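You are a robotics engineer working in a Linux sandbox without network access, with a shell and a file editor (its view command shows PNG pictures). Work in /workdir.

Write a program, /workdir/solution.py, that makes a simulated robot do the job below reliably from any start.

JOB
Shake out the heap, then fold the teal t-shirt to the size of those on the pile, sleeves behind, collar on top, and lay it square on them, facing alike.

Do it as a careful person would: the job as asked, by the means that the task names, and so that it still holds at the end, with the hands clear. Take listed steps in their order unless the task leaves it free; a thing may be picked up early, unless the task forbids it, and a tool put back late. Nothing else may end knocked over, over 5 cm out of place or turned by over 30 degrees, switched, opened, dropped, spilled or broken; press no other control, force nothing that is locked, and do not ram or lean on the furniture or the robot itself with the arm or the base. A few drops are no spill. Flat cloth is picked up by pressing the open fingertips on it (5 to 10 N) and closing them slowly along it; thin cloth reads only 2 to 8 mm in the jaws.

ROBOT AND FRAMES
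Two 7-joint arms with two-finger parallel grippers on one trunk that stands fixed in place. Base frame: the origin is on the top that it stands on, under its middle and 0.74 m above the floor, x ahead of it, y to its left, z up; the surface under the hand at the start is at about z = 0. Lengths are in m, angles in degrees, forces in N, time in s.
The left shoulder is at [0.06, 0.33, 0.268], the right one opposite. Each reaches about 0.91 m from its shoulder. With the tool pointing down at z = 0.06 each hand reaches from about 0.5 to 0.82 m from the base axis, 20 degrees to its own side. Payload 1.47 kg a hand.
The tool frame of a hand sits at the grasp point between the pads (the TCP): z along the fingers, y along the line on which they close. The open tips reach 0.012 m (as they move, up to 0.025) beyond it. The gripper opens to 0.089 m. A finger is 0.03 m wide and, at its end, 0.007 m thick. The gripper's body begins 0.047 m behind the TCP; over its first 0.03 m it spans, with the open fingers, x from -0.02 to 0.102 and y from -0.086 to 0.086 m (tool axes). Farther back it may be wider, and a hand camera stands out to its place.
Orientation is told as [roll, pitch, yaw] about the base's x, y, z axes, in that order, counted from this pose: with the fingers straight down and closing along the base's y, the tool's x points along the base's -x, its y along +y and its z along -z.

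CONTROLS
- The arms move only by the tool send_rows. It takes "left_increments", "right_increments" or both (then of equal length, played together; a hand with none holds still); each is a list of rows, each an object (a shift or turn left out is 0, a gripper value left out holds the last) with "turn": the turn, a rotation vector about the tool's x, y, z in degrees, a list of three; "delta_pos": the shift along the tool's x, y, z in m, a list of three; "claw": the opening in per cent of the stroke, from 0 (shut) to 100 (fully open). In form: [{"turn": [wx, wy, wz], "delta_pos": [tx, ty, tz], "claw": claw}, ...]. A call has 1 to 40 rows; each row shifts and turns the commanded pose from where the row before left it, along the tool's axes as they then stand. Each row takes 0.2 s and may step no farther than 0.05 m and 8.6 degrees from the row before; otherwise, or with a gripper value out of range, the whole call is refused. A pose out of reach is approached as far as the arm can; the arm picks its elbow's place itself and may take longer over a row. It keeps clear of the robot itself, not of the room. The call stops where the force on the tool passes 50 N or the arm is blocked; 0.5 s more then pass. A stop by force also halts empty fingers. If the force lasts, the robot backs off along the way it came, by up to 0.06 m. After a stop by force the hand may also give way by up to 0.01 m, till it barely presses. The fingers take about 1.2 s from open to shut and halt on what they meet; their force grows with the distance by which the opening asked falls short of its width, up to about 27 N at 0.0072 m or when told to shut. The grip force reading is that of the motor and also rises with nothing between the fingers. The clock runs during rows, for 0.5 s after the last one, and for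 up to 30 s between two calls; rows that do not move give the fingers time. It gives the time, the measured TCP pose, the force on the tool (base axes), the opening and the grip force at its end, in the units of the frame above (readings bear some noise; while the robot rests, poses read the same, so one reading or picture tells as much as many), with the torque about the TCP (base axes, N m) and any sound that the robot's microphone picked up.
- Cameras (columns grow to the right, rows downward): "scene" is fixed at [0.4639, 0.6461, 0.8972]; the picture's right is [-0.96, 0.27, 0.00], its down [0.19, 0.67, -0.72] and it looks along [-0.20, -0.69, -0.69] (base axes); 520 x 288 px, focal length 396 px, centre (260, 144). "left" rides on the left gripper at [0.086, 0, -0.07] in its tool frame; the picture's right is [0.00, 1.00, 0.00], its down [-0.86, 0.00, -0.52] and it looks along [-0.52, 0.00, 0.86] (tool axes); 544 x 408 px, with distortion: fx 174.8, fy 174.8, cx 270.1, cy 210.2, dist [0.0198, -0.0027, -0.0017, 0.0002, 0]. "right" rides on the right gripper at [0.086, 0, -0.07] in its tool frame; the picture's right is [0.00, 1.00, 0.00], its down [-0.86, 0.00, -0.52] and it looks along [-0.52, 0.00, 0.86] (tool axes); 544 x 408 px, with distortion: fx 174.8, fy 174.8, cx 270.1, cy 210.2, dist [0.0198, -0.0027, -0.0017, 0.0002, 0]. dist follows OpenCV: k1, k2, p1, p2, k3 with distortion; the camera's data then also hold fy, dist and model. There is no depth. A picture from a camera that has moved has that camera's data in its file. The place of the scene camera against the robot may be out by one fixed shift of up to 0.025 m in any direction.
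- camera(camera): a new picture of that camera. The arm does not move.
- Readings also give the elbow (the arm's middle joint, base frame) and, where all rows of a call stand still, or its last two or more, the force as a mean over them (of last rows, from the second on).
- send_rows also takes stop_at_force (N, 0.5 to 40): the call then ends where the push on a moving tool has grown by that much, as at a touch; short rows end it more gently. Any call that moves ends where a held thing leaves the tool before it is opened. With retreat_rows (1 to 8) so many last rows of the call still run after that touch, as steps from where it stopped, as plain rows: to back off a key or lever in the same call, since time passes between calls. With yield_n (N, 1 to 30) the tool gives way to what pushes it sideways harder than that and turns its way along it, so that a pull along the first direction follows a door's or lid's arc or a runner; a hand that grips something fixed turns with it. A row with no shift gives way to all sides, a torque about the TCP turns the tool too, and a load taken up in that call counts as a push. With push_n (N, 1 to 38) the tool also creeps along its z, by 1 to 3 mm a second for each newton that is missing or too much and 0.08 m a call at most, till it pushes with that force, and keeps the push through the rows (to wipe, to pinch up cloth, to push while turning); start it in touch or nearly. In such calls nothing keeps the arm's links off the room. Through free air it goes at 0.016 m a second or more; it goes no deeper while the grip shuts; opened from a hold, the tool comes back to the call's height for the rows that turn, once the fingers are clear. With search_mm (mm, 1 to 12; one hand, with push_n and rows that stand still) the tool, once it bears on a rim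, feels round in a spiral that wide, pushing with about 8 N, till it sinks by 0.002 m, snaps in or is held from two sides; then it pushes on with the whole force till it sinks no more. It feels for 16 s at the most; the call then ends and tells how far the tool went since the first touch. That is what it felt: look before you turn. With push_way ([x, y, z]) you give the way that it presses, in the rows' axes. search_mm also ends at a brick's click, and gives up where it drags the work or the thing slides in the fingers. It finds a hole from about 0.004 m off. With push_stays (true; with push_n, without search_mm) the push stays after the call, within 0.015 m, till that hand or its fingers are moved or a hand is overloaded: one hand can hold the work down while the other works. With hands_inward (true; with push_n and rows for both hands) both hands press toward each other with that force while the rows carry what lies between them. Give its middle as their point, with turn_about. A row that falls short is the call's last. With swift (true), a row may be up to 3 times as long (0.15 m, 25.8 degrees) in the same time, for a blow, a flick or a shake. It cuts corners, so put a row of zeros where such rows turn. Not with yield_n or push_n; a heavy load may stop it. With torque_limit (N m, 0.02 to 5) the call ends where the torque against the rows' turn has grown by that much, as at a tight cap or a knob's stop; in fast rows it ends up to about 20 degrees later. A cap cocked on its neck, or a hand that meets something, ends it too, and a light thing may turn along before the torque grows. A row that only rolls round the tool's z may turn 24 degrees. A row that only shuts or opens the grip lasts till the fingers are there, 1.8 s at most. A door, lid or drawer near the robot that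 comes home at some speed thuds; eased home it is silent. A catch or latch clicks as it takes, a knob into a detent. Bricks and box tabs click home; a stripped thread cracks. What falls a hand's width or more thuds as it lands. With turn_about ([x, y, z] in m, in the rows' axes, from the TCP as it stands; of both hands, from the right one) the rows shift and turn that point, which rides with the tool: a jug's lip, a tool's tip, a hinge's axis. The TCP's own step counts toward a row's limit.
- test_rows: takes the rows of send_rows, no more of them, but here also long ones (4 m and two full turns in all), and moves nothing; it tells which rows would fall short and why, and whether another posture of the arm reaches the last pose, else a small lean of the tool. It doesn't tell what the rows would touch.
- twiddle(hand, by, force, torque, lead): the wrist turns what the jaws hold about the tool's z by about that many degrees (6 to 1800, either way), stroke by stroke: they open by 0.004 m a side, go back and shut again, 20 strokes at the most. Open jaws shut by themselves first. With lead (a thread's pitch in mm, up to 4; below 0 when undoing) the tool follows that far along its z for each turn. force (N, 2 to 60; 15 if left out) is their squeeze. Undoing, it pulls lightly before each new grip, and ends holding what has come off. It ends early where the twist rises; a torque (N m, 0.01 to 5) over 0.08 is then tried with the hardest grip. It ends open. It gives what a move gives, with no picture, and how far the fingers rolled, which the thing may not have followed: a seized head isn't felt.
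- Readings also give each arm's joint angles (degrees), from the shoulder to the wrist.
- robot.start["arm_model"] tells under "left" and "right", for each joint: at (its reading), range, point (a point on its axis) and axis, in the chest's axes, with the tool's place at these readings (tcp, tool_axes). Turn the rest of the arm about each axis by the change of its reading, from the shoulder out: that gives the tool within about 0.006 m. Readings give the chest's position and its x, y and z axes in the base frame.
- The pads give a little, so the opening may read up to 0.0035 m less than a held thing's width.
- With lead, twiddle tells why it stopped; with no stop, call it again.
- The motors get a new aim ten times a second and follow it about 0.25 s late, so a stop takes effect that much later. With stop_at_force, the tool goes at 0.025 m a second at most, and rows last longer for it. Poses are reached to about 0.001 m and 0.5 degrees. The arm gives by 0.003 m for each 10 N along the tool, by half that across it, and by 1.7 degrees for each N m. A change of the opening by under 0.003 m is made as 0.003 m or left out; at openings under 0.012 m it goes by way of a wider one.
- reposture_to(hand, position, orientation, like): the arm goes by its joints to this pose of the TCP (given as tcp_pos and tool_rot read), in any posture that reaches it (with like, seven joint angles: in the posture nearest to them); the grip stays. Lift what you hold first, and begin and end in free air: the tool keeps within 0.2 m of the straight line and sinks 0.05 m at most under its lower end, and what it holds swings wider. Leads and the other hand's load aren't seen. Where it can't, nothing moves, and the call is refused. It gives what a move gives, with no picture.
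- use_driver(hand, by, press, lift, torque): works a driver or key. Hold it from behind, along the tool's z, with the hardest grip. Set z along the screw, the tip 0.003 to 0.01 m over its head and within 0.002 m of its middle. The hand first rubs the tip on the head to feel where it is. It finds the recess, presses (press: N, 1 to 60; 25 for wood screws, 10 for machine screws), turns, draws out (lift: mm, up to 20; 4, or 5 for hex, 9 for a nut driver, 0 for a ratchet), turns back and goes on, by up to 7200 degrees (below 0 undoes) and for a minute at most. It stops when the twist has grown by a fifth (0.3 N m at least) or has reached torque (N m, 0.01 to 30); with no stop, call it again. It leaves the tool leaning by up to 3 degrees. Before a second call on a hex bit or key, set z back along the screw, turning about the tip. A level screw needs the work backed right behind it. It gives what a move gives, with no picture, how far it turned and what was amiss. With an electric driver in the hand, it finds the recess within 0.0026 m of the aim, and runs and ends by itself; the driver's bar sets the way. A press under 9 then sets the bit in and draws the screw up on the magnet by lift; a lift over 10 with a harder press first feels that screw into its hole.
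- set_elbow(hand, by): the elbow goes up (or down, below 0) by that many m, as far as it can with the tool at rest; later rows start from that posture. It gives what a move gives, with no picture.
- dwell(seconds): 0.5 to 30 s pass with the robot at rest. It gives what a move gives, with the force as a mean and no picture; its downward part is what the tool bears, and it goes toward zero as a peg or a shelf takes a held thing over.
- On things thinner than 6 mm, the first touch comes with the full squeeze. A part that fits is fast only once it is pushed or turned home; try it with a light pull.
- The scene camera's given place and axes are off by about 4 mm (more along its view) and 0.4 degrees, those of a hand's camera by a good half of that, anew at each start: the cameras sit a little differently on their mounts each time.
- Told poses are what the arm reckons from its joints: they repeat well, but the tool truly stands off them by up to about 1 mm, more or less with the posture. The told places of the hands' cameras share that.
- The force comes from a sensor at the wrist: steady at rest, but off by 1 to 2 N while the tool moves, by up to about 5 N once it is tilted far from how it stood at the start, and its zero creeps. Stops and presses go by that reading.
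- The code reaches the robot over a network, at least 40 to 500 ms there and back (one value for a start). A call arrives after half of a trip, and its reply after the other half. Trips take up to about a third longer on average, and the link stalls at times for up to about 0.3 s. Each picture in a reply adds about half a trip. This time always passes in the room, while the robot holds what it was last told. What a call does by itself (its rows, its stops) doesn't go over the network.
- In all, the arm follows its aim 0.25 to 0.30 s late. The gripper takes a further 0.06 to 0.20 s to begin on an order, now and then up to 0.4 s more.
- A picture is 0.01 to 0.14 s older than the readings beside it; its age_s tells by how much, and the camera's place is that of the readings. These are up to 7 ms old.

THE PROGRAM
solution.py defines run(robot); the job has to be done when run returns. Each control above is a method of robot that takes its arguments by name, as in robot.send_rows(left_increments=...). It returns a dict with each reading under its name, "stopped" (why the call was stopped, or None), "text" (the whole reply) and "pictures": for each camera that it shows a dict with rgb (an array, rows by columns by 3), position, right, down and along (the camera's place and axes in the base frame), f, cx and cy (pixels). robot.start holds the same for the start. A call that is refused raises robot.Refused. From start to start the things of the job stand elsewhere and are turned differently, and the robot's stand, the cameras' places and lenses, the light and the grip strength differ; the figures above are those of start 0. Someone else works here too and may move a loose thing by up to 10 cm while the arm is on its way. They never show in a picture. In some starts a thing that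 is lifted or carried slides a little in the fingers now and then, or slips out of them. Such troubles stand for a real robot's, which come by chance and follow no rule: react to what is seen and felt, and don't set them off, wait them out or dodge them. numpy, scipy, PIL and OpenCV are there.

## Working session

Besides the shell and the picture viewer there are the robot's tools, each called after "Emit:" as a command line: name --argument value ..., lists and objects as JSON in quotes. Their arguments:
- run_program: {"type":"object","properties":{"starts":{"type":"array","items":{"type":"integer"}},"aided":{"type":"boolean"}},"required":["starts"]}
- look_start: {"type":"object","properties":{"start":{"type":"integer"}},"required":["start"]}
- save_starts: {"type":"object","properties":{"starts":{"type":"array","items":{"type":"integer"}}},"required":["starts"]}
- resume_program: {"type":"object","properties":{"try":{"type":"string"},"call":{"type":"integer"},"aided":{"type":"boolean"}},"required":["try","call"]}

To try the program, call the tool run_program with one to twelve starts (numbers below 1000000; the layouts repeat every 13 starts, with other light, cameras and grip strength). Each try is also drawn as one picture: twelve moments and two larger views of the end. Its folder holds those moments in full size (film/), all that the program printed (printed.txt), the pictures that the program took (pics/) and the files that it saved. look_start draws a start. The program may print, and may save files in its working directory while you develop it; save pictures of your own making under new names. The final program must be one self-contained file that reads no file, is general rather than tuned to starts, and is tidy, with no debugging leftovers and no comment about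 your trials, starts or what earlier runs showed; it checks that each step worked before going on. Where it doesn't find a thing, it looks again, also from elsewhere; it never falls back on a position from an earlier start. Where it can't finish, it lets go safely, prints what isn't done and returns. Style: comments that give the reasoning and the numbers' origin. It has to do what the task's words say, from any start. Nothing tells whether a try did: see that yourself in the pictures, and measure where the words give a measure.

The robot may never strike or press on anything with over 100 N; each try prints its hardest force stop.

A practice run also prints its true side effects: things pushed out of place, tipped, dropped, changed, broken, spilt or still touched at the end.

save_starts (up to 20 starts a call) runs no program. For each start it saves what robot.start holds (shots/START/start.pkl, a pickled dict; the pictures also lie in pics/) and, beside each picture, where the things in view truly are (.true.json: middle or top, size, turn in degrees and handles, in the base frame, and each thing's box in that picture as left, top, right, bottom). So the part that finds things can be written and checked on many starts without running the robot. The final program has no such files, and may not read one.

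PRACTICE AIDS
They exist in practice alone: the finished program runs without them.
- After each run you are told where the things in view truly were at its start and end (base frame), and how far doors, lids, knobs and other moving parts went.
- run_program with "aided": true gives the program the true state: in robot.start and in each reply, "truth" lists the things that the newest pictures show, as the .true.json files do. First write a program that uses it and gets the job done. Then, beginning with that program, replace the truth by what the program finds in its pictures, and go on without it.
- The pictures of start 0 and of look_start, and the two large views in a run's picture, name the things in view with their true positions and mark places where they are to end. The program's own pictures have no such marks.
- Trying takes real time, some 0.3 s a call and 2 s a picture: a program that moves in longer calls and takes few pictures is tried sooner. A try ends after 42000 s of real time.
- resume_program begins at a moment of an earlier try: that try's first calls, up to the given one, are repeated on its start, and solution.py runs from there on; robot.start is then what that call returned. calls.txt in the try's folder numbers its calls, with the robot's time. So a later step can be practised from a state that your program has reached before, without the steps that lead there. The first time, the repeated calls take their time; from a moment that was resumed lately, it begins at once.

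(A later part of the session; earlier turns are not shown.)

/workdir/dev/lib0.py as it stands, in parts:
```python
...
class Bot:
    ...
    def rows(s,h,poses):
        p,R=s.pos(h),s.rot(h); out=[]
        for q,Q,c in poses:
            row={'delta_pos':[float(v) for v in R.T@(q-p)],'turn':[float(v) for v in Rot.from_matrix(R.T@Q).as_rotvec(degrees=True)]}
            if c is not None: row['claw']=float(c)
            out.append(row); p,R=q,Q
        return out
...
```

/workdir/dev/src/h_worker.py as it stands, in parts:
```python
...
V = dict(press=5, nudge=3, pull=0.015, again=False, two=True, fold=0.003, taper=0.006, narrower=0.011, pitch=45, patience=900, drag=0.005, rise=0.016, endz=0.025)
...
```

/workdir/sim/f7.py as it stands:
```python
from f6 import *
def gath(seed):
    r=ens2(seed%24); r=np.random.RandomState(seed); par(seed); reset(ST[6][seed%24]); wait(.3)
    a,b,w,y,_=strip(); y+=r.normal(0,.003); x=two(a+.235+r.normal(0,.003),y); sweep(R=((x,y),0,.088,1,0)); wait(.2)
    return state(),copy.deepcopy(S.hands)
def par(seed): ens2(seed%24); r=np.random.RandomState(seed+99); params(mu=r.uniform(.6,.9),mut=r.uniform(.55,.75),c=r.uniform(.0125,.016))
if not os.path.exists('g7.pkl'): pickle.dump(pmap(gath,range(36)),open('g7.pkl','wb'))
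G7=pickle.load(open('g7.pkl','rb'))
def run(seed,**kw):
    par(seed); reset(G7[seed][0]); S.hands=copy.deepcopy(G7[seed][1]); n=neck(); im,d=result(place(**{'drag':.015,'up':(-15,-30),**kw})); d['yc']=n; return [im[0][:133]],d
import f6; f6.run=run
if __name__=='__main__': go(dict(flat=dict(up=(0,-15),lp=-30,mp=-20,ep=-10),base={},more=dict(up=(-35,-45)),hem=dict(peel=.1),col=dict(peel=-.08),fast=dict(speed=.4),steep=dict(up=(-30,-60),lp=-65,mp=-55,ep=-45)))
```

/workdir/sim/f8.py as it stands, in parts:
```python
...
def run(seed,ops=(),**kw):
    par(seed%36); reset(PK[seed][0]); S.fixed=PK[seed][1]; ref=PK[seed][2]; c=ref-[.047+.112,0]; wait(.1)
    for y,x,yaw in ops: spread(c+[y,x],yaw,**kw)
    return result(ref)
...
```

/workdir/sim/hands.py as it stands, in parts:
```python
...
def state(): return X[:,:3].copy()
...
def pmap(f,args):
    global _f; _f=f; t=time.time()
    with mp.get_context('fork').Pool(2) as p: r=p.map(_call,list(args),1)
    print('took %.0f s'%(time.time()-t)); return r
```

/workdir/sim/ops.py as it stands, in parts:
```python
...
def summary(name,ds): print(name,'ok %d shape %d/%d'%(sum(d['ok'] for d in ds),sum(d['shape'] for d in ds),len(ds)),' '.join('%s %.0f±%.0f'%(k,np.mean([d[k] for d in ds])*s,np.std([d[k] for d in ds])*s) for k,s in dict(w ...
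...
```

View /workdir/dev/m.png

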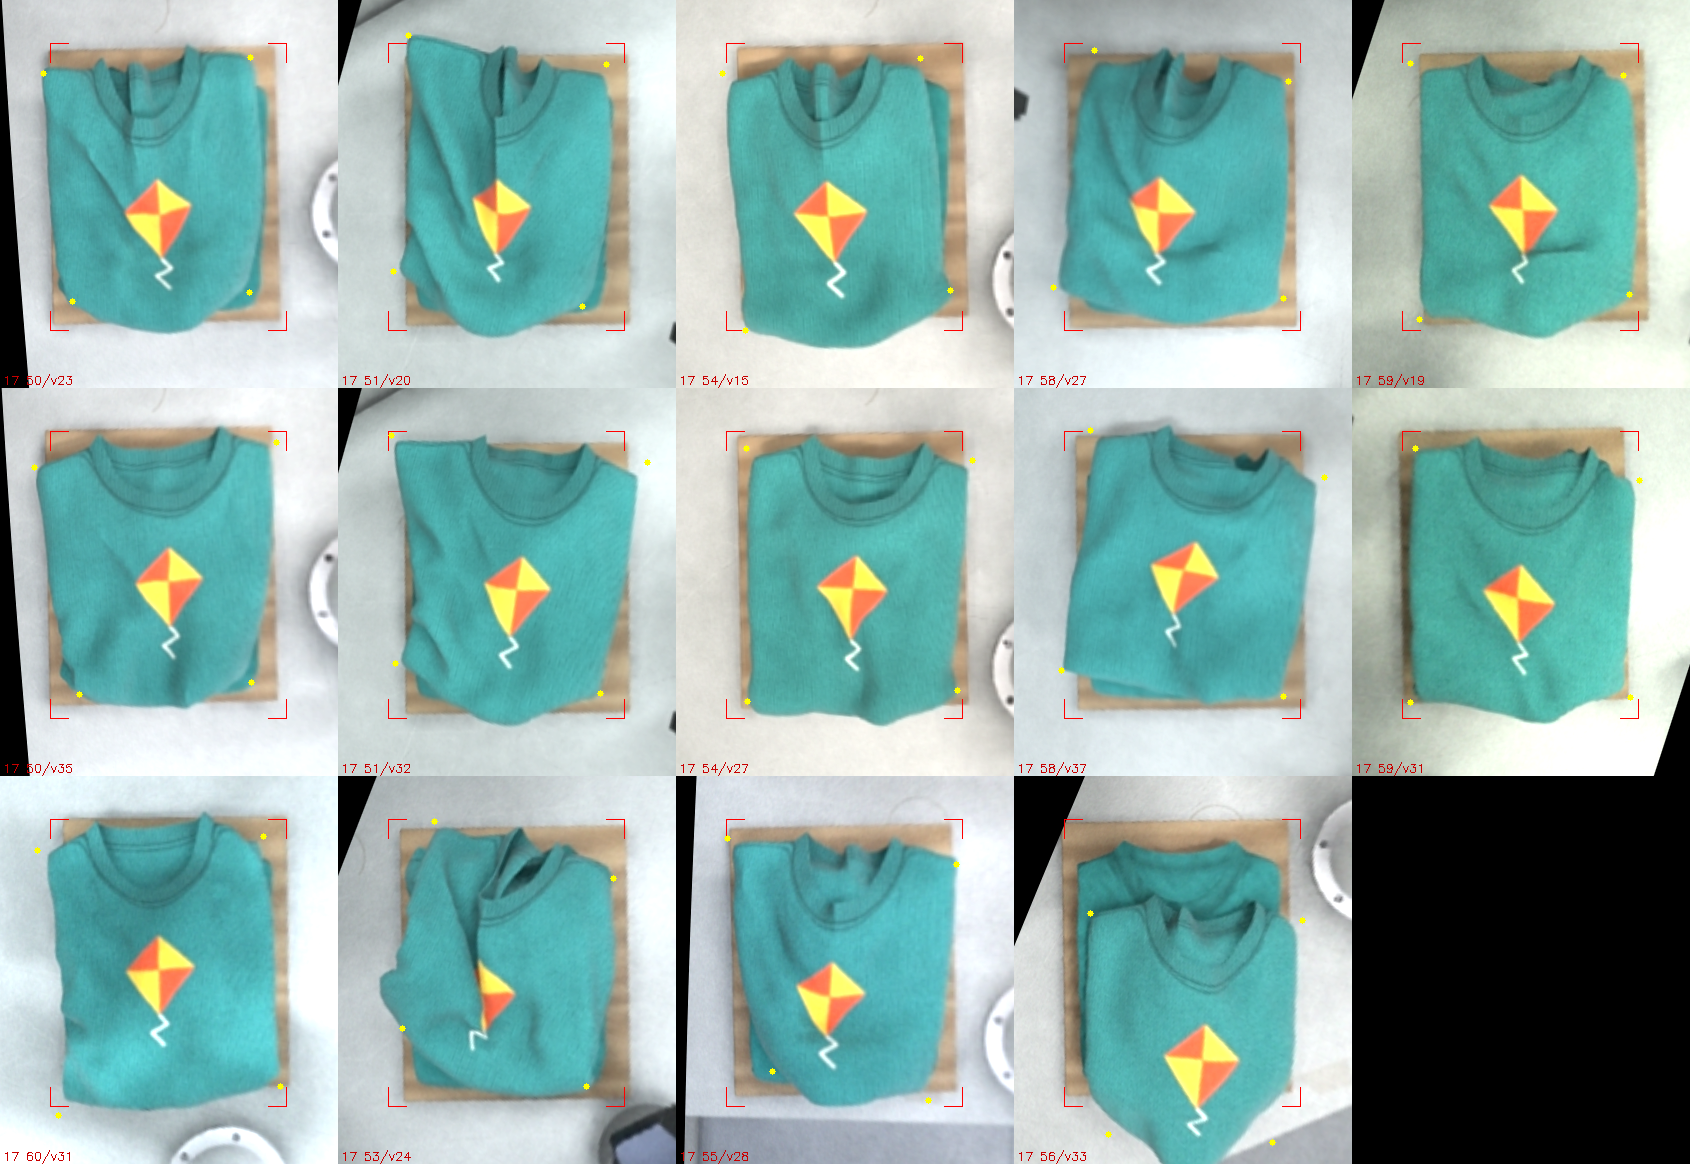

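```bash
cd /workdir/sim && ls; cat f8.py; cat ops.py | head -150
```

```text
c1.py
c10.py
c2.py
c3.py
c4.py
c5.py
c6.py
c7.py
c8.py
c9.py
cloth.py
d1.py
d2.py
d3.py
d4.py
d5.py
d6.py
d7.py
d8.py
d9.py
diag.pkl
e1.py
e2.py
f1.py
f2.py
f3.out
f3.py
f4.py
f5.py
f6.py
f7.py
f8.py
flaps.pkl
g1.py
g2.py
g3.py
g7.pkl
gath.pkl
hands.py
jit.py
ops.py
packets.pkl
phys.py
pk2.pkl
pk4.pkl
pk5.pkl
pk8.pkl
strips.pkl
strips2.pkl
strips3.pkl
strips4.pkl
strips5.pkl
strips6.pkl
tj.py
from f7 import *
from f4 import spread
def packet(s):
    seed=s%36; par(seed); reset(G7[seed][0]); S.hands=copy.deepcopy(G7[seed][1]); ref=place(drag=.015,**(dict(up=(0,-15),lp=-30,mp=-20,ep=-10) if s<36 else dict(up=(-10,-20),peel=-.08))); return state(),S.fixed,ref
if not os.path.exists('pk8.pkl'): pickle.dump(pmap(packet,range(48)),open('pk8.pkl','wb'))
PK=pickle.load(open('pk8.pkl','rb'))
def run(seed,ops=(),**kw):
    par(seed%36); reset(PK[seed][0]); S.fixed=PK[seed][1]; ref=PK[seed][2]; c=ref-[.047+.112,0]; wait(.1)
    for y,x,yaw in ops: spread(c+[y,x],yaw,**kw)
    return result(ref)
A=[(.035,0,90),(.1,0,90),(.165,0,0)]
def go(V):
    R=pmap(run,range(48)); summary('none',[r[1] for r in R]); worst=np.argsort([min(r[1]['col'],r[1]['face']) for r in R])[:18][[0,1,2,3,4,5,6,8,10,12,14,16]]; rows=[np.hstack([R[k][0][0][:133] for k in worst])]
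    for ops,kw in V:
        R=pmap(lambda s:run(s,ops,**kw),range(48)); summary((len(ops),kw),[r[1] for r in R]); rows.append(np.hstack([R[k][0][0][:133] for k in worst]))
    cv2.imwrite('/workdir/dev/m.png',np.vstack(rows)[...,::-1])
if __name__=='__main__': go([(A,dict(most=2)),(A,dict(most=9)),(A*2,dict(most=4)),(A*2,dict(most=4,a=.06))])
from hands import *
def ens(seed):
    r=np.random.RandomState(seed); lu=lambda a,b:np.exp(r.uniform(np.log(a),np.log(b)))
    params(c=r.uniform(.013,.018),comp=lu(.01,.05) if GRID else lu(.008,.025),shear=lu(.015,.1),mu=r.uniform(.3,.7),mut=r.uniform(.35,.7),mup=r.uniform(.4,.8),k=280); return r
def ptxt(): return 'c%.0f k%.3f s%.2f u%.2f t%.2f'%(PAR['c']*1e4,PAR['comp'],PAR['shear'],PAR['mu'],PAR['mut'])
def bend(P,p,n,r):
    """valley fold: what lies beyond p along n goes over an axis at height r"""
    n=np.r_[n,0]/np.linalg.norm(n); s=(P-np.r_[p,0])@n+np.pi*r*.4; a=np.clip(s/(.8*r),0,np.pi); rest=np.maximum(s-.8*np.pi*r,0); q=r-P[:,2]; k=s>0
    Q=P+np.outer(q*np.sin(a)-rest-s,n); Q[:,2]=r-q*np.cos(a); return np.where(k[:,None],Q,P)
def ideal(W=.18,taper=.005,fold=None,up=True,at=(.4,-.25),off=0):
    """collar at x=at[0]-.21, hem toward +x"""
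    reset(face=-1,at=(0,0)); P=state().astype(float)
    P=bend(P,(-.16,W/2+.003+off),(taper,.36),.005); P=bend(P,(-.16,-W/2-.003+off),(taper,-.36),.0075)
    if fold: P=bend(P,(fold-.21,0),(1,0),.0155)
    if up: P=P*[1,-1,-1]; P[:,2]+=.001-P[:,2].min()
    reset(P+np.r_[at,0]); wait(.6)
def clamp(name,xy,yaw,depth=.04):
    """flat fingers pointing along yaw with their tips at xy; pose: heading=yaw, lean 0"""
    p=np.r_[xy[:2],.001,yaw,0,0]; R=axes(p); r=[]
    for s in np.arange(0,depth,.011):
        for y in(-.012,0,.012): Ls=layers(p[:3]+R@[-s,y,0]); r+=[(-s,y,z-p[2],(len(Ls)/2-k)*PAR['th']+.012,t,*w) for k,(z,t,w) in enumerate(Ls)]
    r=np.array(r); h=S.hands[name]=dict(pose=p,mid=p,aim=p,loc=r[:,:3].copy(),tri=r[:,4].astype(int),w=r[:,5:],at=p[:3]+r[:,:3]@R.T)
    for f in np.linspace(0,1,10): h['loc'][:,2]=r[:,2]*(1-f)+f*r[:,3]; tick()
def carry(toward,hang,lift_pitch=0,end_pitch=0,peel=1,o=None,tag=''):
    """the held packet reaches hang toward heading toward; lifts, lays on a pile centred afterwards"""
    p=pos('R'); d=dirv(toward); q=p[:2]+d*hang*peel
    move(.14,R=[(*(.4*p[:2]+.6*q),hang*.6,0,*(-d*lift_pitch/2)),(*q,hang+.09,0,*(-d*lift_pitch))]); wait(.6); S.fixed=[box([*q,0],np.eye(3),[1,1,.051],.014,PAR['mup'])]
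    if o is not None: o.append(picture(size=(.32,.32),px=.0024,el=0,az=toward+90,text=tag))
    move(.1,R=[(*q,hang+.06),(*(q-d*hang/2),hang/2+.07,0,*(-d*(lift_pitch+end_pitch)/2)),(*(q-d*hang),.07,0,*(-d*end_pitch))]); release()
    at=(X[:,:2].min(0)+X[:,:2].max(0))/2; d=judge(at,0)
    if o is not None: o.append(picture(at,(.32,.32),px=.0024,az=90,rect=pile(at,0),text=jtxt(d)))
    return d
def hoist(depth,z,widest=.37,mid=.42,shake=1,slack=.015):
    l,r=pos('L'),pos('R'); w=np.linalg.norm(l-r); tl,tr=np.array([mid-w/2,-depth,z]),np.array([mid+w/2,-depth,z]); turn=-np.degrees(np.arctan2(*(r-l)[1::-1]))
    move(.3,L=[(*(.6*l+.4*tl)[:2],.2,.4*turn),(*tl,turn)],R=[(*(.6*r+.4*tr)[:2],.2,.4*turn),(*tr,turn)])
    move(.04,2.5,L=[(mid-widest/2,)],R=[(mid+widest/2,)]); w=pos('R')[0]-pos('L')[0]-slack; move(.05,L=[(mid-w/2,)],R=[(mid+w/2,)])
    if shake: both(.3,*[(depth-.06,z-.01),(depth,z)]*2)
def both(sp,*P,R=None):
    f=lambda n,P:[(pos(n)[0],-p[0],p[1])+((S.hands[n]['aim'][3]-S.hands[n].get('yaw0',S.hands[n]['aim'][3]),0,p[2]) if len(p)>2 else ()) for p in P]
    move(sp,L=f('L',P),R=f('R',R or P))
def near_side(): return 1 if where(.1,.2)[1]<where(-.1,.2)[1] else -1
def head(u,v): d=where(u+.02*0,v)-where(u-np.sign(u)*.05,v); return np.degrees(np.arctan2(d[1],d[0]))
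def flip():
    s=near_side(); pinch(L=(where(s*.125,.06),head(s*.125,.06)),R=(where(s*.132,.40),head(s*.132,.4)))
    hoist(.42,.395); both(.03,(.42,.372)); wait(.5); both(.18,(.35,.31),(.16,.11),(.06,.012)); release()
def doubleback(W=.173,extra=.012,taper=.013):
    s=near_side(); x=W/2+.006; pinch(L=(where(s*x,.048),head(s*x,.06)),R=(where(s*(x-taper),.40),head(s*x,.4)))
    hang=.235+x; h=W+extra; st=.11+hang-h; hoist(st,hang+.035,.38); both(.03,(st,hang+.012)); wait(.5)
    way=lambda g:[(st-.065,hang-.05),(.11+(h-g)/2,g),(.11+(h+g)/2-.06,.045),(.11+(h+g)/2+.005,.015,35)]
    both(.12,*way(h),R=way(h-2*taper)); release()
def strip():
    P=state(); a,b=P[:,0].min(),P[:,0].max(); E=np.array([np.percentile(P[np.abs(P[:,0]-x)<.01,1],(0,100)) for x in a+(b-a)*np.linspace(.12,.92,30)])
    return a,b,np.median(E[:15,1]-E[:15,0]),E.mean(),where(0,.02)[1]-E[:15].mean()
def judge(at,turn):
    """turn: heading collar->fold"""
    z,t,m,R=zbuf(at,(.5,.5),.002,az=turn); k=t>=0; y,x=(np.argwhere(k).T-125)*.002
    (cx,cy),(a,b),ang=cv2.minAreaRect(np.c_[x,y].astype(np.float32)); ang%=180
    if 45<ang<135: a,b=b,a
    ang=(ang+45)%90-45; u,v=np.abs(m[...,0]),m[...,1]; fr=k&(t<NT//2); r=np.hypot(u,v); col=fr&(r<.06)
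    d=dict(w=b,l=a,fill=k.sum()*4e-6/(a*b),edge=np.abs(np.abs([x.min(),x.max(),y.min(),y.max()])-[.1145,.1145,.0945,.0945]).max(),ang=ang,top=z.max(),h90=np.percentile(z[k],90)-.05,
      col=col.sum()*4e-6/.0047,off=(np.argwhere(col)[:,0].mean()-125)*.002-cy if col.any() else 1,slv=(k&(u>.145+.1*v)).sum()*.04,
      face=min((fr&(u<.07)&(v>.03)&(v<.2)).sum()*4e-6/(.14*.17),1),cx=cx,cy=cy)
    d['ok']=abs(b-.189)<.025 and abs(a-.229)<.025 and d['edge']<.025 and d['col']>.75 and abs(d['off'])<.02 and d['slv']<15 and d['face']>.88 and d['fill']>.83
    d['shape']=abs(b-.189)<.027 and d['col']>.75 and abs(d['off'])<.02 and d['slv']<15 and d['face']>.88 and d['fill']>.84 and abs(ang)<9
    return d
def jtxt(d): return '%s %.0fx%.0f f%.2f e%.0f h%.0f\nc%.2f o%.0f s%.0f F%.2f'%('OK' if d['ok'] else '--',d['w']*1e3,d['l']*1e3,d['fill'],d['edge']*1e3,d['top']*1e3,d['col'],d['off']*1e3,d['slv'],d['face'])
def summary(name,ds): print(name,'ok %d shape %d/%d'%(sum(d['ok'] for d in ds),sum(d['shape'] for d in ds),len(ds)),' '.join('%s %.0f±%.0f'%(k,np.mean([d[k] for d in ds])*s,np.std([d[k] for d in ds])*s) for k,s in dict(w=1e3,l=1e3,fill=100,top=1e3,h90=1e3,off=1e3,cx=1e3,cy=1e3,yc=1e3,yh=1e3,hang=1e3).items() if k in ds[0]))
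def ridge(op=.04,most=9,fold=.227,pitch=0,o=None,err=0):
    a,b,w,y,_=strip(); pinch(R=((a+fold,y+err),0,op,most)); hang=fold-op/2; p=pos('R')
    move(.14,R=[(*p[:2],hang+.085)]); wait(.6); at=p[:2]+[hang-(hang-.028)/2,0]; rect=pile(at,0)
    if o is not None: o.append(picture(size=(.32,.32),el=0,az=-90))
    move(.1,R=[(*p[:2],hang+.06),(p[0]+hang/2,p[1],hang/2+.07,0,pitch/2,0),(p[0]+hang,p[1],.08,0,pitch,0)]); release()
    d=judge(at,0)
    if o is not None: o.append(picture(at,(.32,.32),az=90,rect=rect,text=jtxt(d)))
    return d
def crease(s,x,xh,r,op=.034):
    n=lambda:r.normal(0,.003,3); pinch(L=(where(s*x,.048)+n(),90,op),R=(where(s*xh,.40)+n(),90,op))
def first(s,W,taper,r,start,end,o=None):
    """full lift, laid without turning over, from depth start to end"""
    x=W/2+.006; crease(s,x,x-taper,r); hang=.235+x; g=np.sign(end-start); hoist(start,hang+.035,.38,shake=0); both(.05,(start,hang+.012)); wait(.5)
    both(.16,(start+g*.07,hang-.05),(end-g*.15,.15),(end-g*.065,.06),(end,.015,g*35)); release()
def second(s,W,taper,r,h=.16,back=.15,drag=0,pitch=35):
    x=W/2+.006; crease(s,x,x-taper,r); l,q=pos('L'),pos('R'); g=np.sign(l[1]-where(0,.05)[1])
    way=lambda p,e:[(p[0]+e,p[1]-g*b,z,0,0,-g*a) for b,z,a in((.35*back,.65*h,0),(back,h,0),(.065-drag,.06,0),(-.012-drag,.015,pitch))]
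    move(.14,L=way(l,-.002),R=way(q,.002)); release()
def stxt(): return 'w%.3f c%.3f h%.3f'%(strip()[2],strip()[4],X[:,2].max())
def second1(s,W,taper,r,h=.15,back=.12,drag=.005,pitch=35):
    x=W/2+.006; n=lambda:r.normal(0,.003,3); g=np.sign(where(s*x,.048)[1]-where(0,.05)[1])
    pinch(L=(where(s*x,.048)+n(),90,.034,9,0,-g),R=(where(s*(x-taper),.40)+n(),90,.034,9,0,-g)); l,q=pos('L'),pos('R')
    way=lambda p,e:[(p[0]+e,p[1]-g*b,z,0,0,-g*a) for b,z,a in((.35*back,.65*h,0),(back,h,0),(.06-drag,.06,0),(-drag,.015,pitch))]
    move(.14,L=way(l,-.003),R=way(q,.003)); release()
def half(s):
    P=state(); c=where(0,.1); g=np.sign(where(s*.05,.1)[1]-c[1]); return [round(1e3*((P[np.abs(P[:,0]-where(0,v)[0])<.012,1]-where(0,v)[1])*g).max()) for v in(.06,.2,.4)]
```

```bash
cd /workdir/sim && cat f7.py f4.py; cat hands.py; head -50 f3.py; head -40 f1.py
```

```text
from f6 import *
def gath(seed):
    r=ens2(seed%24); r=np.random.RandomState(seed); par(seed); reset(ST[6][seed%24]); wait(.3)
    a,b,w,y,_=strip(); y+=r.normal(0,.003); x=two(a+.235+r.normal(0,.003),y); sweep(R=((x,y),0,.088,1,0)); wait(.2)
    return state(),copy.deepcopy(S.hands)
def par(seed): ens2(seed%24); r=np.random.RandomState(seed+99); params(mu=r.uniform(.6,.9),mut=r.uniform(.55,.75),c=r.uniform(.0125,.016))
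if not os.path.exists('g7.pkl'): pickle.dump(pmap(gath,range(36)),open('g7.pkl','wb'))
G7=pickle.load(open('g7.pkl','rb'))
def run(seed,**kw):
    par(seed); reset(G7[seed][0]); S.hands=copy.deepcopy(G7[seed][1]); n=neck(); im,d=result(place(**{'drag':.015,'up':(-15,-30),**kw})); d['yc']=n; return [im[0][:133]],d
import f6; f6.run=run
if __name__=='__main__': go(dict(flat=dict(up=(0,-15),lp=-30,mp=-20,ep=-10),base={},more=dict(up=(-35,-45)),hem=dict(peel=.1),col=dict(peel=-.08),fast=dict(speed=.4),steep=dict(up=(-30,-60),lp=-65,mp=-55,ep=-45)))
from f3 import *
def packet(seed):
    r=ens2(seed%24); params(mut=.8); r=np.random.RandomState(seed); reset(ST[6][seed%24]); wait(.1)
    a,b,w,y,_=strip(); y+=r.normal(0,.003); x=a+.232+r.normal(0,.003)
    if seed%2: x=two(x,y); sweep(R=((x,y),0,.088,1,0))
    else: sweep(R=((x,y),0,.088,.5,0)); regather(.088,1,.02,0)
    wait(.2); ref=place(drag=.015,up=(5,-15),lp=-30,mp=-20,ep=-10); return state(),S.fixed,ref
if not os.path.exists('pk4.pkl'): pickle.dump(pmap(packet,range(48)),open('pk4.pkl','wb'))
PK=pickle.load(open('pk4.pkl','rb'))
def spread(xy,yaw,a=.04,b=.089,most=9,lim=2.5,floor=.051):
    th=PAR['th']; p=np.r_[xy,floor,yaw,0,0]; R=axes(p); H=[]
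    for n,s in zip('LR',(-1,1)):
        rows=[]
        for y in(-.012,0,.012):
            Ls=layers(p[:3]+R@[s*(a/2+.003),y,0]); rows+=[(s*(a/2+.003),y,z-floor,len(Ls)-1-k,t,*w) for k,(z,t,w) in enumerate(Ls[:most])]
        r=np.array(rows).reshape(-1,8); S.hands[n]=h=dict(pose=p,mid=p,aim=p,loc=r[:,:3].copy(),tri=r[:,4].astype(int),w=r[:,5:],at=p[:3]+r[:,:3]@R.T,r=r,gap=0); H.append((h,s))
    def slip(step):
        for h,s in H:
            f=-(h['F']@R[:,0])*s if 'F' in h else 0; h['loc'][:,0]+=s*(step if f<lim else -.0004)
        tick()
    for f in np.linspace(0,1,25)[1:]:
        for h,s in H: h['loc'][:,2]=h['r'][:,2]*(1-f)+f*np.minimum(h['r'][:,3]*th,h['r'][:,2])
        slip(0)
    for _ in range(40): slip((b-a)/80)
    release(rest=.4)
def run(seed,ops=(),**kw):
    ens2(seed%24); reset(PK[seed][0]); S.fixed=PK[seed][1]; ref=PK[seed][2]; c=ref-[.047+.112,0]; wait(.1)
    for y,x,yaw in ops: spread(c+[y,x],yaw,**kw)
    return result(ref)
A=[(.035,0,90),(.1,0,90),(.17,0,90)]
if __name__=='__main__':
    R=pmap(run,range(48)); summary('none',[r[1] for r in R]); worst=np.argsort([min(r[1]['col'],r[1]['face']) for r in R])[:12]; rows=[np.hstack([R[k][0][0][:133] for k in worst])]
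    for ops,kw in((A,{}),(A,dict(most=2)),(A+[(.16,0,0)],dict(most=4)),(A[::-1]+A[:1],dict(a=.06))):
        R=pmap(lambda s:run(s,ops,**kw),range(48)); summary((len(ops),kw),[r[1] for r in R]); rows.append(np.hstack([R[k][0][0][:133] for k in worst]))
    cv2.imwrite('/workdir/dev/m.png',np.vstack(rows)[...,::-1])
from cloth import *
import time,multiprocessing as mp
def dirv(a): return np.array([np.cos(np.radians(a)),np.sin(np.radians(a))])
def axes(p):
    """pose = x,y,z of the tips, heading of the closing line, lean vector (where the fingers point)"""
    return (Rot.from_rotvec([p[5],-p[4],0],degrees=True)*Rot.from_euler('z',p[3],degrees=True)).as_matrix()
def layers(xy):
    """cloth under a point, top first: (z, triangle, weights)"""
    P=X[:,:3][TRI]; b,c,p=P[:,1,:2]-P[:,0,:2],P[:,2,:2]-P[:,0,:2],np.asarray(xy)[:2]-P[:,0,:2]; cr=lambda a,b:a[:,0]*b[:,1]-a[:,1]*b[:,0]
    d=cr(b,c)+1e-14; u,v=cr(p,c)/d,cr(b,p)/d; W=np.c_[1-u-v,u,v]
    return sorted([(P[t,:,2]@W[t],t,W[t]) for t in np.flatnonzero(W.min(1)>0)],key=lambda h:-h[0])
class S: hands={}; fixed=[]; clock=0; force={}
def reset(x=None,face=1,at=(.4,-.25),turn=0):
    """turn: heading of collar->hem"""
    if x is None:
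        d=dirv(turn); x=np.c_[np.add(at,np.outer(UV[:,1]-.21,d)+np.outer(UV[:,0]*face,[-d[1],d[0]])),.001+(1+face*PANEL)*PAR['th']/2]
    X[:,:3]=x[:,:3]; D[:]=0; S.hands={}; S.fixed=[]; FRESH[0]=1; TICK[0]+=3
def state(): return X[:,:3].copy()
def where(u,v,panel=1):
    k=np.argsort(np.linalg.norm(UV-[u,v],axis=1)+(PANEL==-panel))[:5]; A=np.c_[UV[k]-[u,v],np.ones(5)]
    return np.linalg.lstsq(A,X[k,:3],rcond=None)[0][2]
def box(c,R,half,r,mu,vel=(0,0,0)): return np.array([[*c,0],[*R[:,0],0],[*R[:,1],0],[*R[:,2],0],[*np.maximum(np.subtract(half,r),0),0],[*vel,0],[r,(r+.002)**2,mu,0]])
def pile(at,turn,top=.05):
    R=axes([0,0,0,turn,0,0]); S.fixed=[box([*at,0],R,[.1145,.0945,top+.001],.014,PAR['mup'])]
    return np.array([np.r_[at,top]+R@[a*.1145,b*.0945,0] for a,b in((-1,-1),(-1,1),(1,1),(1,-1))])
def tick(dt=.02):
    n=0; steps=round(dt/.001); B=list(S.fixed)
    for h in S.hands.values():
        h['mid']=h['mid']+(h['aim']-h['mid'])*min(1,dt/.07); h['pose']=h['pose']+(h['mid']-h['pose'])*min(1,dt/.07)
        R=axes(h['pose']); P=h['pose'][:3]+h['loc']@R.T; k=slice(n,n+len(P)); n+=len(P); h['k']=k
        AI[k]=TRI[h['tri']]; AD[k,0,:3]=h['w']; AD[k,0,3]=.5; AD[k,1,:3]=h['at']; AD[k,2,:3]=(P-h['at'])/(NS*steps); AD[k,3]=0; h['at']=P
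        if h.get('solid'):
            C=[h['pose'][:3]+R@[s*(h['gap']/2+.0055),0,.035] for s in(-1,1)]; C0=h.get('C',C); h['C']=C
            B+=[box(c0,R,[.006,.015,.036],.006,h['solid'],(c-c0)/(NS*steps)) for c,c0 in zip(C,C0)]
        if h.get('fingers') and 'fz' in h:
            Q=R@Rot.from_euler('x',-np.arctan(h['slant'])).as_matrix()
            C=[h['pose'][:3]+R@[s*(h['gap']/2+.007),0,z+.012*abs(Q[2,1])*0]+Q@[0,0,.04] for s,z in zip((-1,1),h['fz'])]; C0=h.get('C',C); h['C']=C
            B+=[box(c0,Q,[.007,.016,.04],.006,h['fingers'],(c-c0)/(NS*steps)) for c,c0 in zip(C,C0)]
            c=h['pose'][:3]+Q@[0,0,.097]; c0=h.get('C2',c); h['C2']=c; B+=[box(c0,Q,[.05,.02,.02],.008,.3,(c-c0)/(NS*steps))]
    NA[0]=n; NB[0]=len(B); STEPS[0]=steps
    if B: BOX[:len(B)]=B
    advance(); S.clock+=dt
    for h in S.hands.values(): h['F']=-AD[h['k'],3,:3].sum(0)/(NS*steps)*PAR['rho']*AREA/NV/DT**2
def wait(t):
    for _ in range(round(t/.02)): tick()
def pinch(**hs):
    """name=(xy, heading of closing line, opening=.034, most layers=9, floor=0, slide=0)"""
    th=PAR['th']; new=[]
    for name,a in hs.items():
        xy,yaw,op,most,floor,slide,slant=(*a,*(0,0,.034,9,0,0,0)[len(a):]); p=np.r_[xy[:2],floor+.001,yaw,0,0]; R=axes(p); rows=[]; half=op/2+.002
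        for s in np.r_[np.arange(half,.007,-.011),-np.arange(half,.007,-.011)]:
            for y in np.array((-.012,0,.012))[:1+2*(half-abs(s)>=.02*slant)]+slant*(half-abs(s)-.015):
                Ls=layers(p[:3]+R@[s,y,0]); n=min(most,len(Ls))
                rows+=[(s,y,z-p[2],n-1-k,len(Ls)-n,t,*w) for k,(z,t,w) in enumerate(Ls[:n])]
        r=np.array(rows).reshape(-1,9); base=(r[:,4].max() if len(r) else 0)*th
        h=S.hands[name]=dict(pose=p,mid=p,aim=p,loc=r[:,:3].copy(),tri=r[:,5].astype(int),w=r[:,6:],at=p[:3]+r[:,:3]@R.T,r=r,half=half,base=base,gap=(r[:,3].max()+1)*2*th if len(r) else 0); new.append((h,p,slide*half*np.r_[R[:,0],0,0,0]))
    for f in np.linspace(0,1,7)[1:]:
        for h,_,_ in new: h['loc']=h['r'][:,:3]*(1-f)+tent(h,0)*f
        tick()
    for f in np.linspace(0,1,21)[1:]:
        for h,p,sl in new: h['loc']=tent(h,f); h['pose']=h['mid']=h['aim']=p+sl*(1-np.cos(f*np.pi/2))
        tick()
    wait(.06)
def tent(h,f):
    s,y,_,k=h['r'].T[:4]; c,n=np.cos(f*np.pi/2),np.sin(f*np.pi/2); th=PAR['th']
    return np.c_[s*c+np.sign(s)*(k+1.3)*th*n,y,(h['half']-abs(s))*n+k*th*c+h['base']]
def move(speed=.2,stop=None,**ways):
    """name=[poses]; short poses keep the rest; headings are given as turns since the pinch"""
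    for k in range(len(next(iter(ways.values())))):
        A={n:S.hands[n]['aim'] for n in ways}; B={}
        for n,w in ways.items():
            h=S.hands[n]; h.setdefault('yaw0',h['aim'][3]); B[n]=np.r_[w[k],A[n][len(w[k]):]]
            if len(w[k])>3: B[n][3]+=h['yaw0']
        t=max(max(np.linalg.norm((B[n]-A[n])[:3])/speed,np.linalg.norm((B[n]-A[n])[3:])/60) for n in ways)
        for f in np.linspace(0,1,max(1,round(t/.02))+1)[1:]:
            for n in ways: S.hands[n]['aim']=A[n]+f*(B[n]-A[n])
            tick()
            if stop and max(np.linalg.norm(S.hands[n]['F'][:2]) for n in ways)>stop:
                for n in ways: S.hands[n]['aim']=S.hands[n]['mid']
                return
def release(*names,rest=.5):
    wait(.24)
    for n in names or list(S.hands): del S.hands[n]
    wait(rest)
def pos(n): return S.hands[n]['aim'][:3].copy()
def _call(a): return _f(*a) if isinstance(a,tuple) else _f(a)
def pmap(f,args):
    global _f; _f=f; t=time.time()
    with mp.get_context('fork').Pool(2) as p: r=p.map(_call,list(args),1)
    print('took %.0f s'%(time.time()-t)); return r
from f1 import *
def two(x,y,op=.088,slide=0,lift=.01,dx=.05,apart=0,slant=0,shift=0):
    sweep(L=((x,y+dx),0,op,slide,slant),R=((x,y-dx),0,op,slide,0))
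    move(.1,**{n:[(*(pos(n)[:2]+[0,s*apart]),lift),(*(pos(n)[:2]+[shift,s*apart]),min(lift,.02))] for n,s in zip('LR',(1,-1))}); wait(.2); p=pos('R')
    for h in S.hands.values():
        for k in('loc','tri','w','at'): h[k]=h[k][:0]
    for f in np.linspace(0,1,25):
        for h in S.hands.values(): h['gap']=.008+.025*f
        tick()
    move(.2,**{n:[(*pos(n)[:2],.1)] for n in'LR'}); release(rest=.5); return p[0]
def run(seed,firsts=({},),op=.088,slide=1,off=0,dx=0,fold=.232,kw={}):
    r=ens2(seed%24); r=np.random.RandomState(seed); reset(ST[6][seed%24]); wait(.1)
    a,b,w,y,_=strip(); y+=r.normal(0,.003); fold+=r.normal(0,.003); x=a+fold
    low=[X[(UV[:,0]*s>.2),2].mean() for s in(-1,1)]; s=(-1,1)[np.argmin(low)]; side=np.sign(where(s*.08,.2)[1]-y)
    for f in firsts: x=two(x,y,**f)
    sweep(R=((x+dx,y+side*off),0,op,slide,0)); wait(.2)
    return result(place(drag=.015,**kw))
C=dict(base={},dx6=dict(firsts=[dict(dx=.062)]),apart=dict(firsts=[dict(apart=.004)]),op6=dict(op=.06),sym=dict(slide=0),twice=dict(firsts=[{},dict(slide=1)],op=.05,slide=0),
 offp=dict(off=.013),offm=dict(off=-.013),sl=dict(firsts=[dict(slant=.7)]),s5=dict(firsts=[dict(slide=.5)]),s1=dict(firsts=[dict(slide=1)]),sm=dict(firsts=[dict(slide=-1)]),f22=dict(fold=.218),
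 dxm=dict(dx=-.02),dxp=dict(dx=.02),up=dict(kw=dict(up=(-30,-45))),first6=dict(firsts=[dict(op=.06)]),narrow=dict(op=.035,slide=0),high=dict(firsts=[dict(lift=.06)]))
if __name__=='__main__':
    for k in sys.argv[1:] or C:
        R=pmap(lambda s:run(s,**C[k]),range(72)); summary(k,[r[1] for r in R]); sys.stdout.flush(); pickle.dump(R,open('/tmp/f3_%s.pkl'%k,'wb'))
from phys import *
import copy,os,sys,e2
ST=e2.ST
def gathered(seed):
    r=ens2(seed%24); r=np.random.RandomState(seed); reset(ST[6][seed%24]); wait(.1)
    a,b,w,y,_=strip(); y+=r.normal(0,.003); fold=.232+r.normal(0,.003)
    x=e2.two(a+fold,y,.088,0,.01); sweep(R=((x,y),0,.088,1,0)); wait(.2)
    return state(),copy.deepcopy(S.hands)
if not os.path.exists('gath.pkl'): pickle.dump(pmap(gathered,range(24)),open('gath.pkl','wb'))
GA=pickle.load(open('gath.pkl','rb'))
def hmap(at):
    z,t,m,R=zbuf(at,(.32,.32),.0024,az=90); im=cv2.applyColorMap(np.clip((z-.05)/.06*255,0,255).astype(np.uint8),cv2.COLORMAP_JET)[...,::-1].copy(); im[t<0]=255; return im
def cut(at,axis,off):
    im=np.full((70,133,3),255,np.uint8); P=state()-np.r_[at,.05]
    for t,T in enumerate(P[TRI]):
        s=T[:,axis]-off; q=[T[i]+(T[i-1]-T[i])*s[i]/(s[i]-s[i-1]) for i in range(3) if s[i]*s[i-1]<0]
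        if len(q)==2: m=UV[TRI[t]].mean(0); cv2.line(im,*[(int(16*(66+p[1-axis]/.002)),int(16*(64-p[2]/.0012))) for p in q],(0,160,0) if abs(m[0])>.165 else (200,0,0) if m[1]<.232 else (0,0,200),1,cv2.LINE_AA,4)
    return im
def result(ref):
    at=(X[:,:2].min(0)+X[:,:2].max(0))/2; d=judge(at,0); d['cx'],d['cy']=at-ref; d['yh']=X[:,0].max()-np.median(X[UV[:,1]>.415,0]); d['top']-=.05; d['hang']=np.linalg.norm((where(.058,.01)-where(-.058,.01))[:2])
    return [np.vstack([picture(at,(.32,.32),px=.0024,az=90,rect=pile(at,0),text=jtxt(d)),cut(at,1,0),cut(at,1,.06)])],d
def place(lp=-45,mp=-40,ep=-30,up=(-10,-20),drag=0,bow=0,endz=.075,wipe=0,op=.03,sink=0,peel=0,speed=.14,bob=0):
    p=pos('R'); q=p[:2]+[peel,0]; hang=.162; e=q[0]+hang+drag
    move(speed,R=[(*(.3*p[:2]+.7*q),hang*.55,0,up[0],0),(*q,hang+.04,0,up[1],0),(*q,hang+.095,0,lp,0)])
    if bob: move(.5,R=[(q[0]+bob,q[1],hang+.095),(*q,hang+.095)]*2); wait(.6)
    wait(.6); pile((e-.047,q[1]),0)
    move(.1,R=[(*q,hang+.065-sink),((q[0]+e)/2+bow,q[1],hang/2+.072+bow-sink/2,0,mp,0),(e,q[1],endz,0,ep,0)])
    letgo('R',op,.4); p=pos('R'); b=.07*np.array([-np.sin(np.radians(ep-wipe)),0,np.cos(np.radians(ep-wipe))]); move(.15,R=[p+b,p+b+[0,0,.06]]); release()
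    return np.array([e,q[1]])
def start(seed):
    ens2(seed); reset(GA[seed][0]); S.hands=copy.deepcopy(GA[seed][1])
def run(seed,kw):
    start(seed); return result(place(**kw))
L=dict(lp=-30,mp=-15,ep=0)
if __name__=='__main__': table(run,[({},),(dict(drag=.04),),(dict(drag=.04,bow=.025),),(L,),(dict(L,drag=.04,wipe=60),)],12)
```

```bash
cd /workdir/sim && cat > f9.py <<'E'
from f8 import *
import f8
def trap(seed,ops=(),**kw):
    im,d=run(seed,ops,**kw); P=state(); a,b=P[:,0].min(),P[:,0].max(); w=lambda x:np.ptp(P[np.abs(P[:,0]-x)<.012,1]); d['yc']=w(a+.05); d['yh']=w(b-.04); return im,d
def go(V):
    R=pmap(trap,range(48)); summary('none',[r[1] for r in R]); worst=np.argsort([r[1]['fill'] for r in R])[:24:2]; rows=[np.hstack([R[k][0][0][:133] for k in worst])]
    for name,(ops,kw) in V.items():
        R=pmap(lambda s:trap(s,ops,**kw),range(48)); summary(name,[r[1] for r in R]); rows.append(np.hstack([R[k][0][0][:133] for k in worst]))
    cv2.imwrite('/workdir/dev/m.png',np.vstack(rows)[...,::-1])
A=[(.045,0,90),(.11,0,90),(.17,0,0)]; k=dict(most=4)
if __name__=='__main__': go(dict(A=(A,k),fold=(A+[(.195,0,90)],k),across=([(.045,0,90),(.11,0,90),(.19,0,90)],k),diag=(A[:2]+[(.17,-.035,-45),(.17,.035,45)],k),
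  sides=(A[:2]+[(.165,-.055,0),(.165,.055,0)],k),both=(A[:2]+[(.19,0,90),(.165,-.055,0),(.165,.055,0)],k)))
E
python3 f9.py | grep -v took | cut -c1-200
```

```text
none ok 23 shape 22/48 w 180±7 l 222±10 fill 88±3 top 48±11 h90 38±8 off -8±10 cx -50±7 cy -0±6 yc 175±12 yh 171±6 hang 103±17
A ok 31 shape 30/48 w 188±10 l 229±10 fill 88±3 top 41±7 h90 32±5 off -9±10 cx -50±8 cy 0±7 yc 186±12 yh 171±6 hang 112±9
fold ok 30 shape 30/48 w 189±10 l 230±11 fill 88±3 top 40±7 h90 31±4 off -11±11 cx -49±8 cy 1±7 yc 187±11 yh 173±5 hang 112±8
across ok 28 shape 27/48 w 188±10 l 226±11 fill 88±3 top 41±7 h90 32±4 off -10±11 cx -49±8 cy 0±7 yc 186±12 yh 174±6 hang 112±9
diag ok 33 shape 33/48 w 189±9 l 229±10 fill 88±3 top 38±6 h90 31±4 off -10±10 cx -48±7 cy 0±7 yc 188±11 yh 174±5 hang 114±4
sides ok 34 shape 33/48 w 188±10 l 230±10 fill 88±3 top 38±7 h90 31±4 off -10±11 cx -50±7 cy 1±7 yc 186±11 yh 171±6 hang 112±8
both ok 32 shape 32/48 w 188±10 l 230±11 fill 89±3 top 37±5 h90 30±4 off -11±11 cx -49±7 cy 1±7 yc 187±12 yh 173±6 hang 112±8
```

View /workdir/dev/m.png

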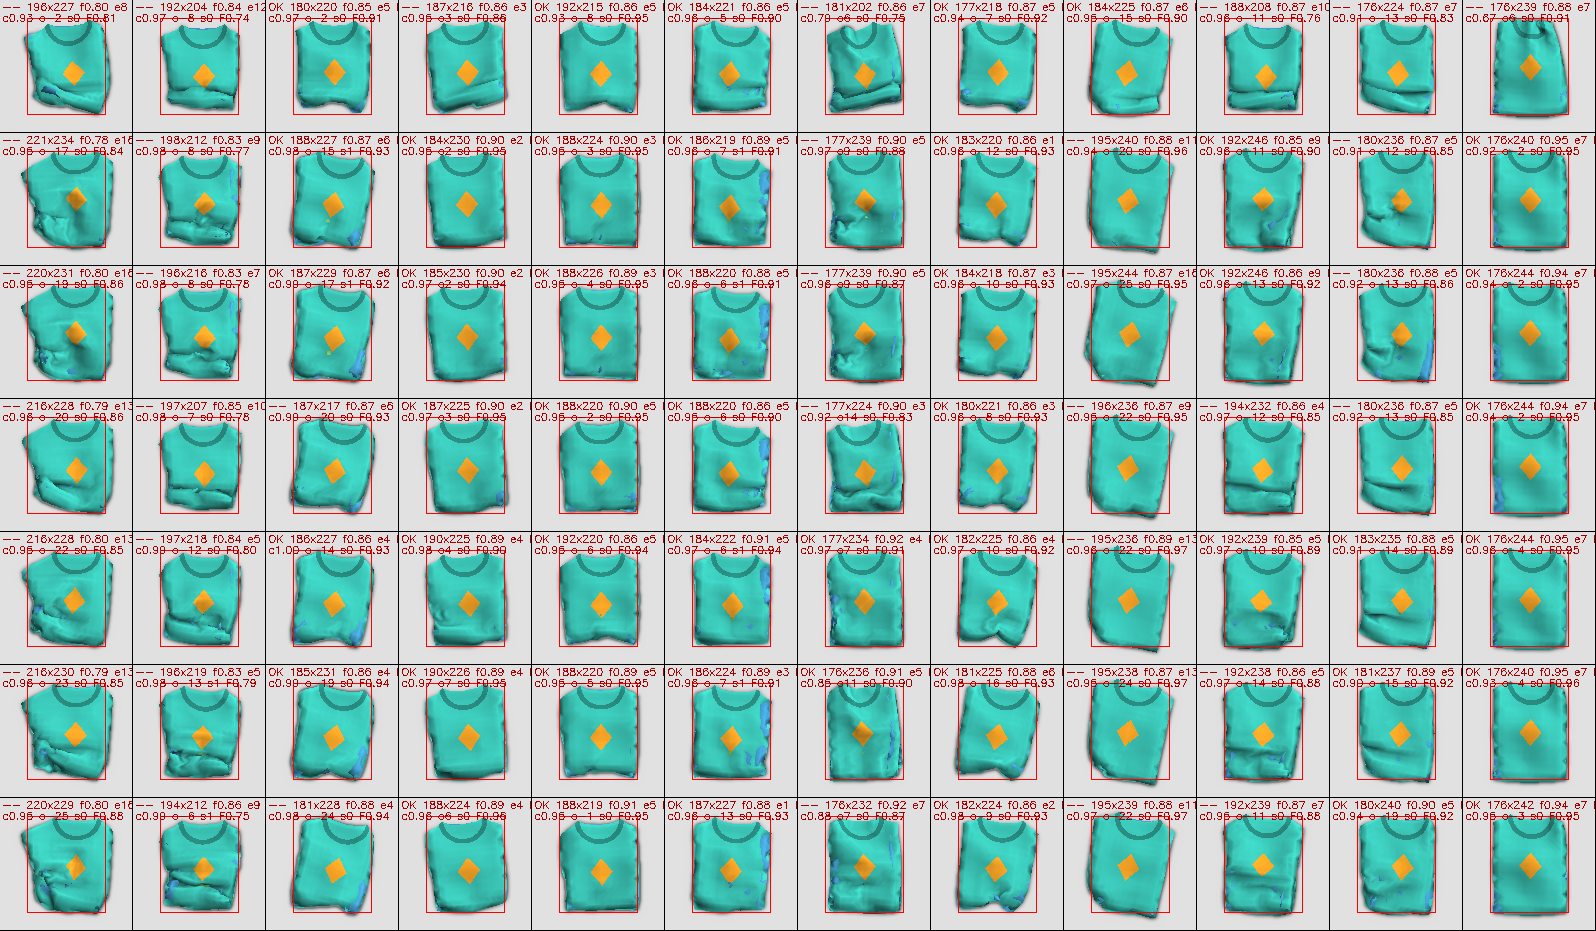

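```bash
cd /workdir/dev && cat src/d_*.py | sed -n '1,400p' | grep -v '^\s*$' | sed -n '/^def sample/,$p' | head -150; grep -n "def collar_place" -A32 src/f_*.py; ls ../runs/*/v*_end.pkl | wc -l
```

```text
195:def collar_place(view, frame):
196-    """The neck's place in frame, if the collar's front seam shows near its origin; else None.
197-
198-    The seam is an arc of 0.056 m about the neck, a tenth darker than the cloth beside it."""
199-    light = np.log(view.rgb[..., 1] + np.float32(5))
200-    places = np.mgrid[-0.046:0.047:CELL, -0.024:0.049:CELL].reshape(2, -1).T
201-    arc = direction(np.linspace(25, 155, 25)).T
202-
203-    def along(radius):
204-        rows, columns = view.cell(frame.at(*(places[:, None] + radius * arc).T)).astype(np.float32).T
205-        return cv2.remap(light, columns, rows, cv2.INTER_LINEAR)
206-
207-    dark = np.max([np.clip((along(r - 0.005) + along(r + 0.005)) / 2 - along(r), -0.08, 0.08).mean(1)
208-                   for r in (0.051, 0.056, 0.061)], 0)
209-    note("collar", dark=dark.max())
210-    return places[dark.argmax()] if dark.max() > 0.035 else None
211-
212-
213-class Sheet:
214-    """The shirt as it lies face up, its hem roughly along down and its unfolded side along out.
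215-
216-    The frame starts between the collar's tips; side is the sign of x toward out."""
217-
218-    def __init__(self, cloth, down, out):
219-        self.cloth = cloth
220-        rough = Frame(cloth.print - OUTLINE.PRINT * down, down)
221-        self.collar = collar_place(cloth.view, rough)
222-        middle = 0 if self.collar is None else self.collar[0]
223-        x, y = rough.local(cloth.points).T
224-        neck = rough.at(middle, np.mean([y[np.abs(x - middle - tip) < 0.02].min(initial=0.1) for tip in (-0.05, 0.05)]))
225-        self.corner = cloth.corner(out, down)
226-        self.frame = Frame(neck, self.corner.tip - OUTLINE.HALF_WIDTH * self.corner.out - neck)
227-        self.side = np.sign(out @ self.frame.side)
56
```

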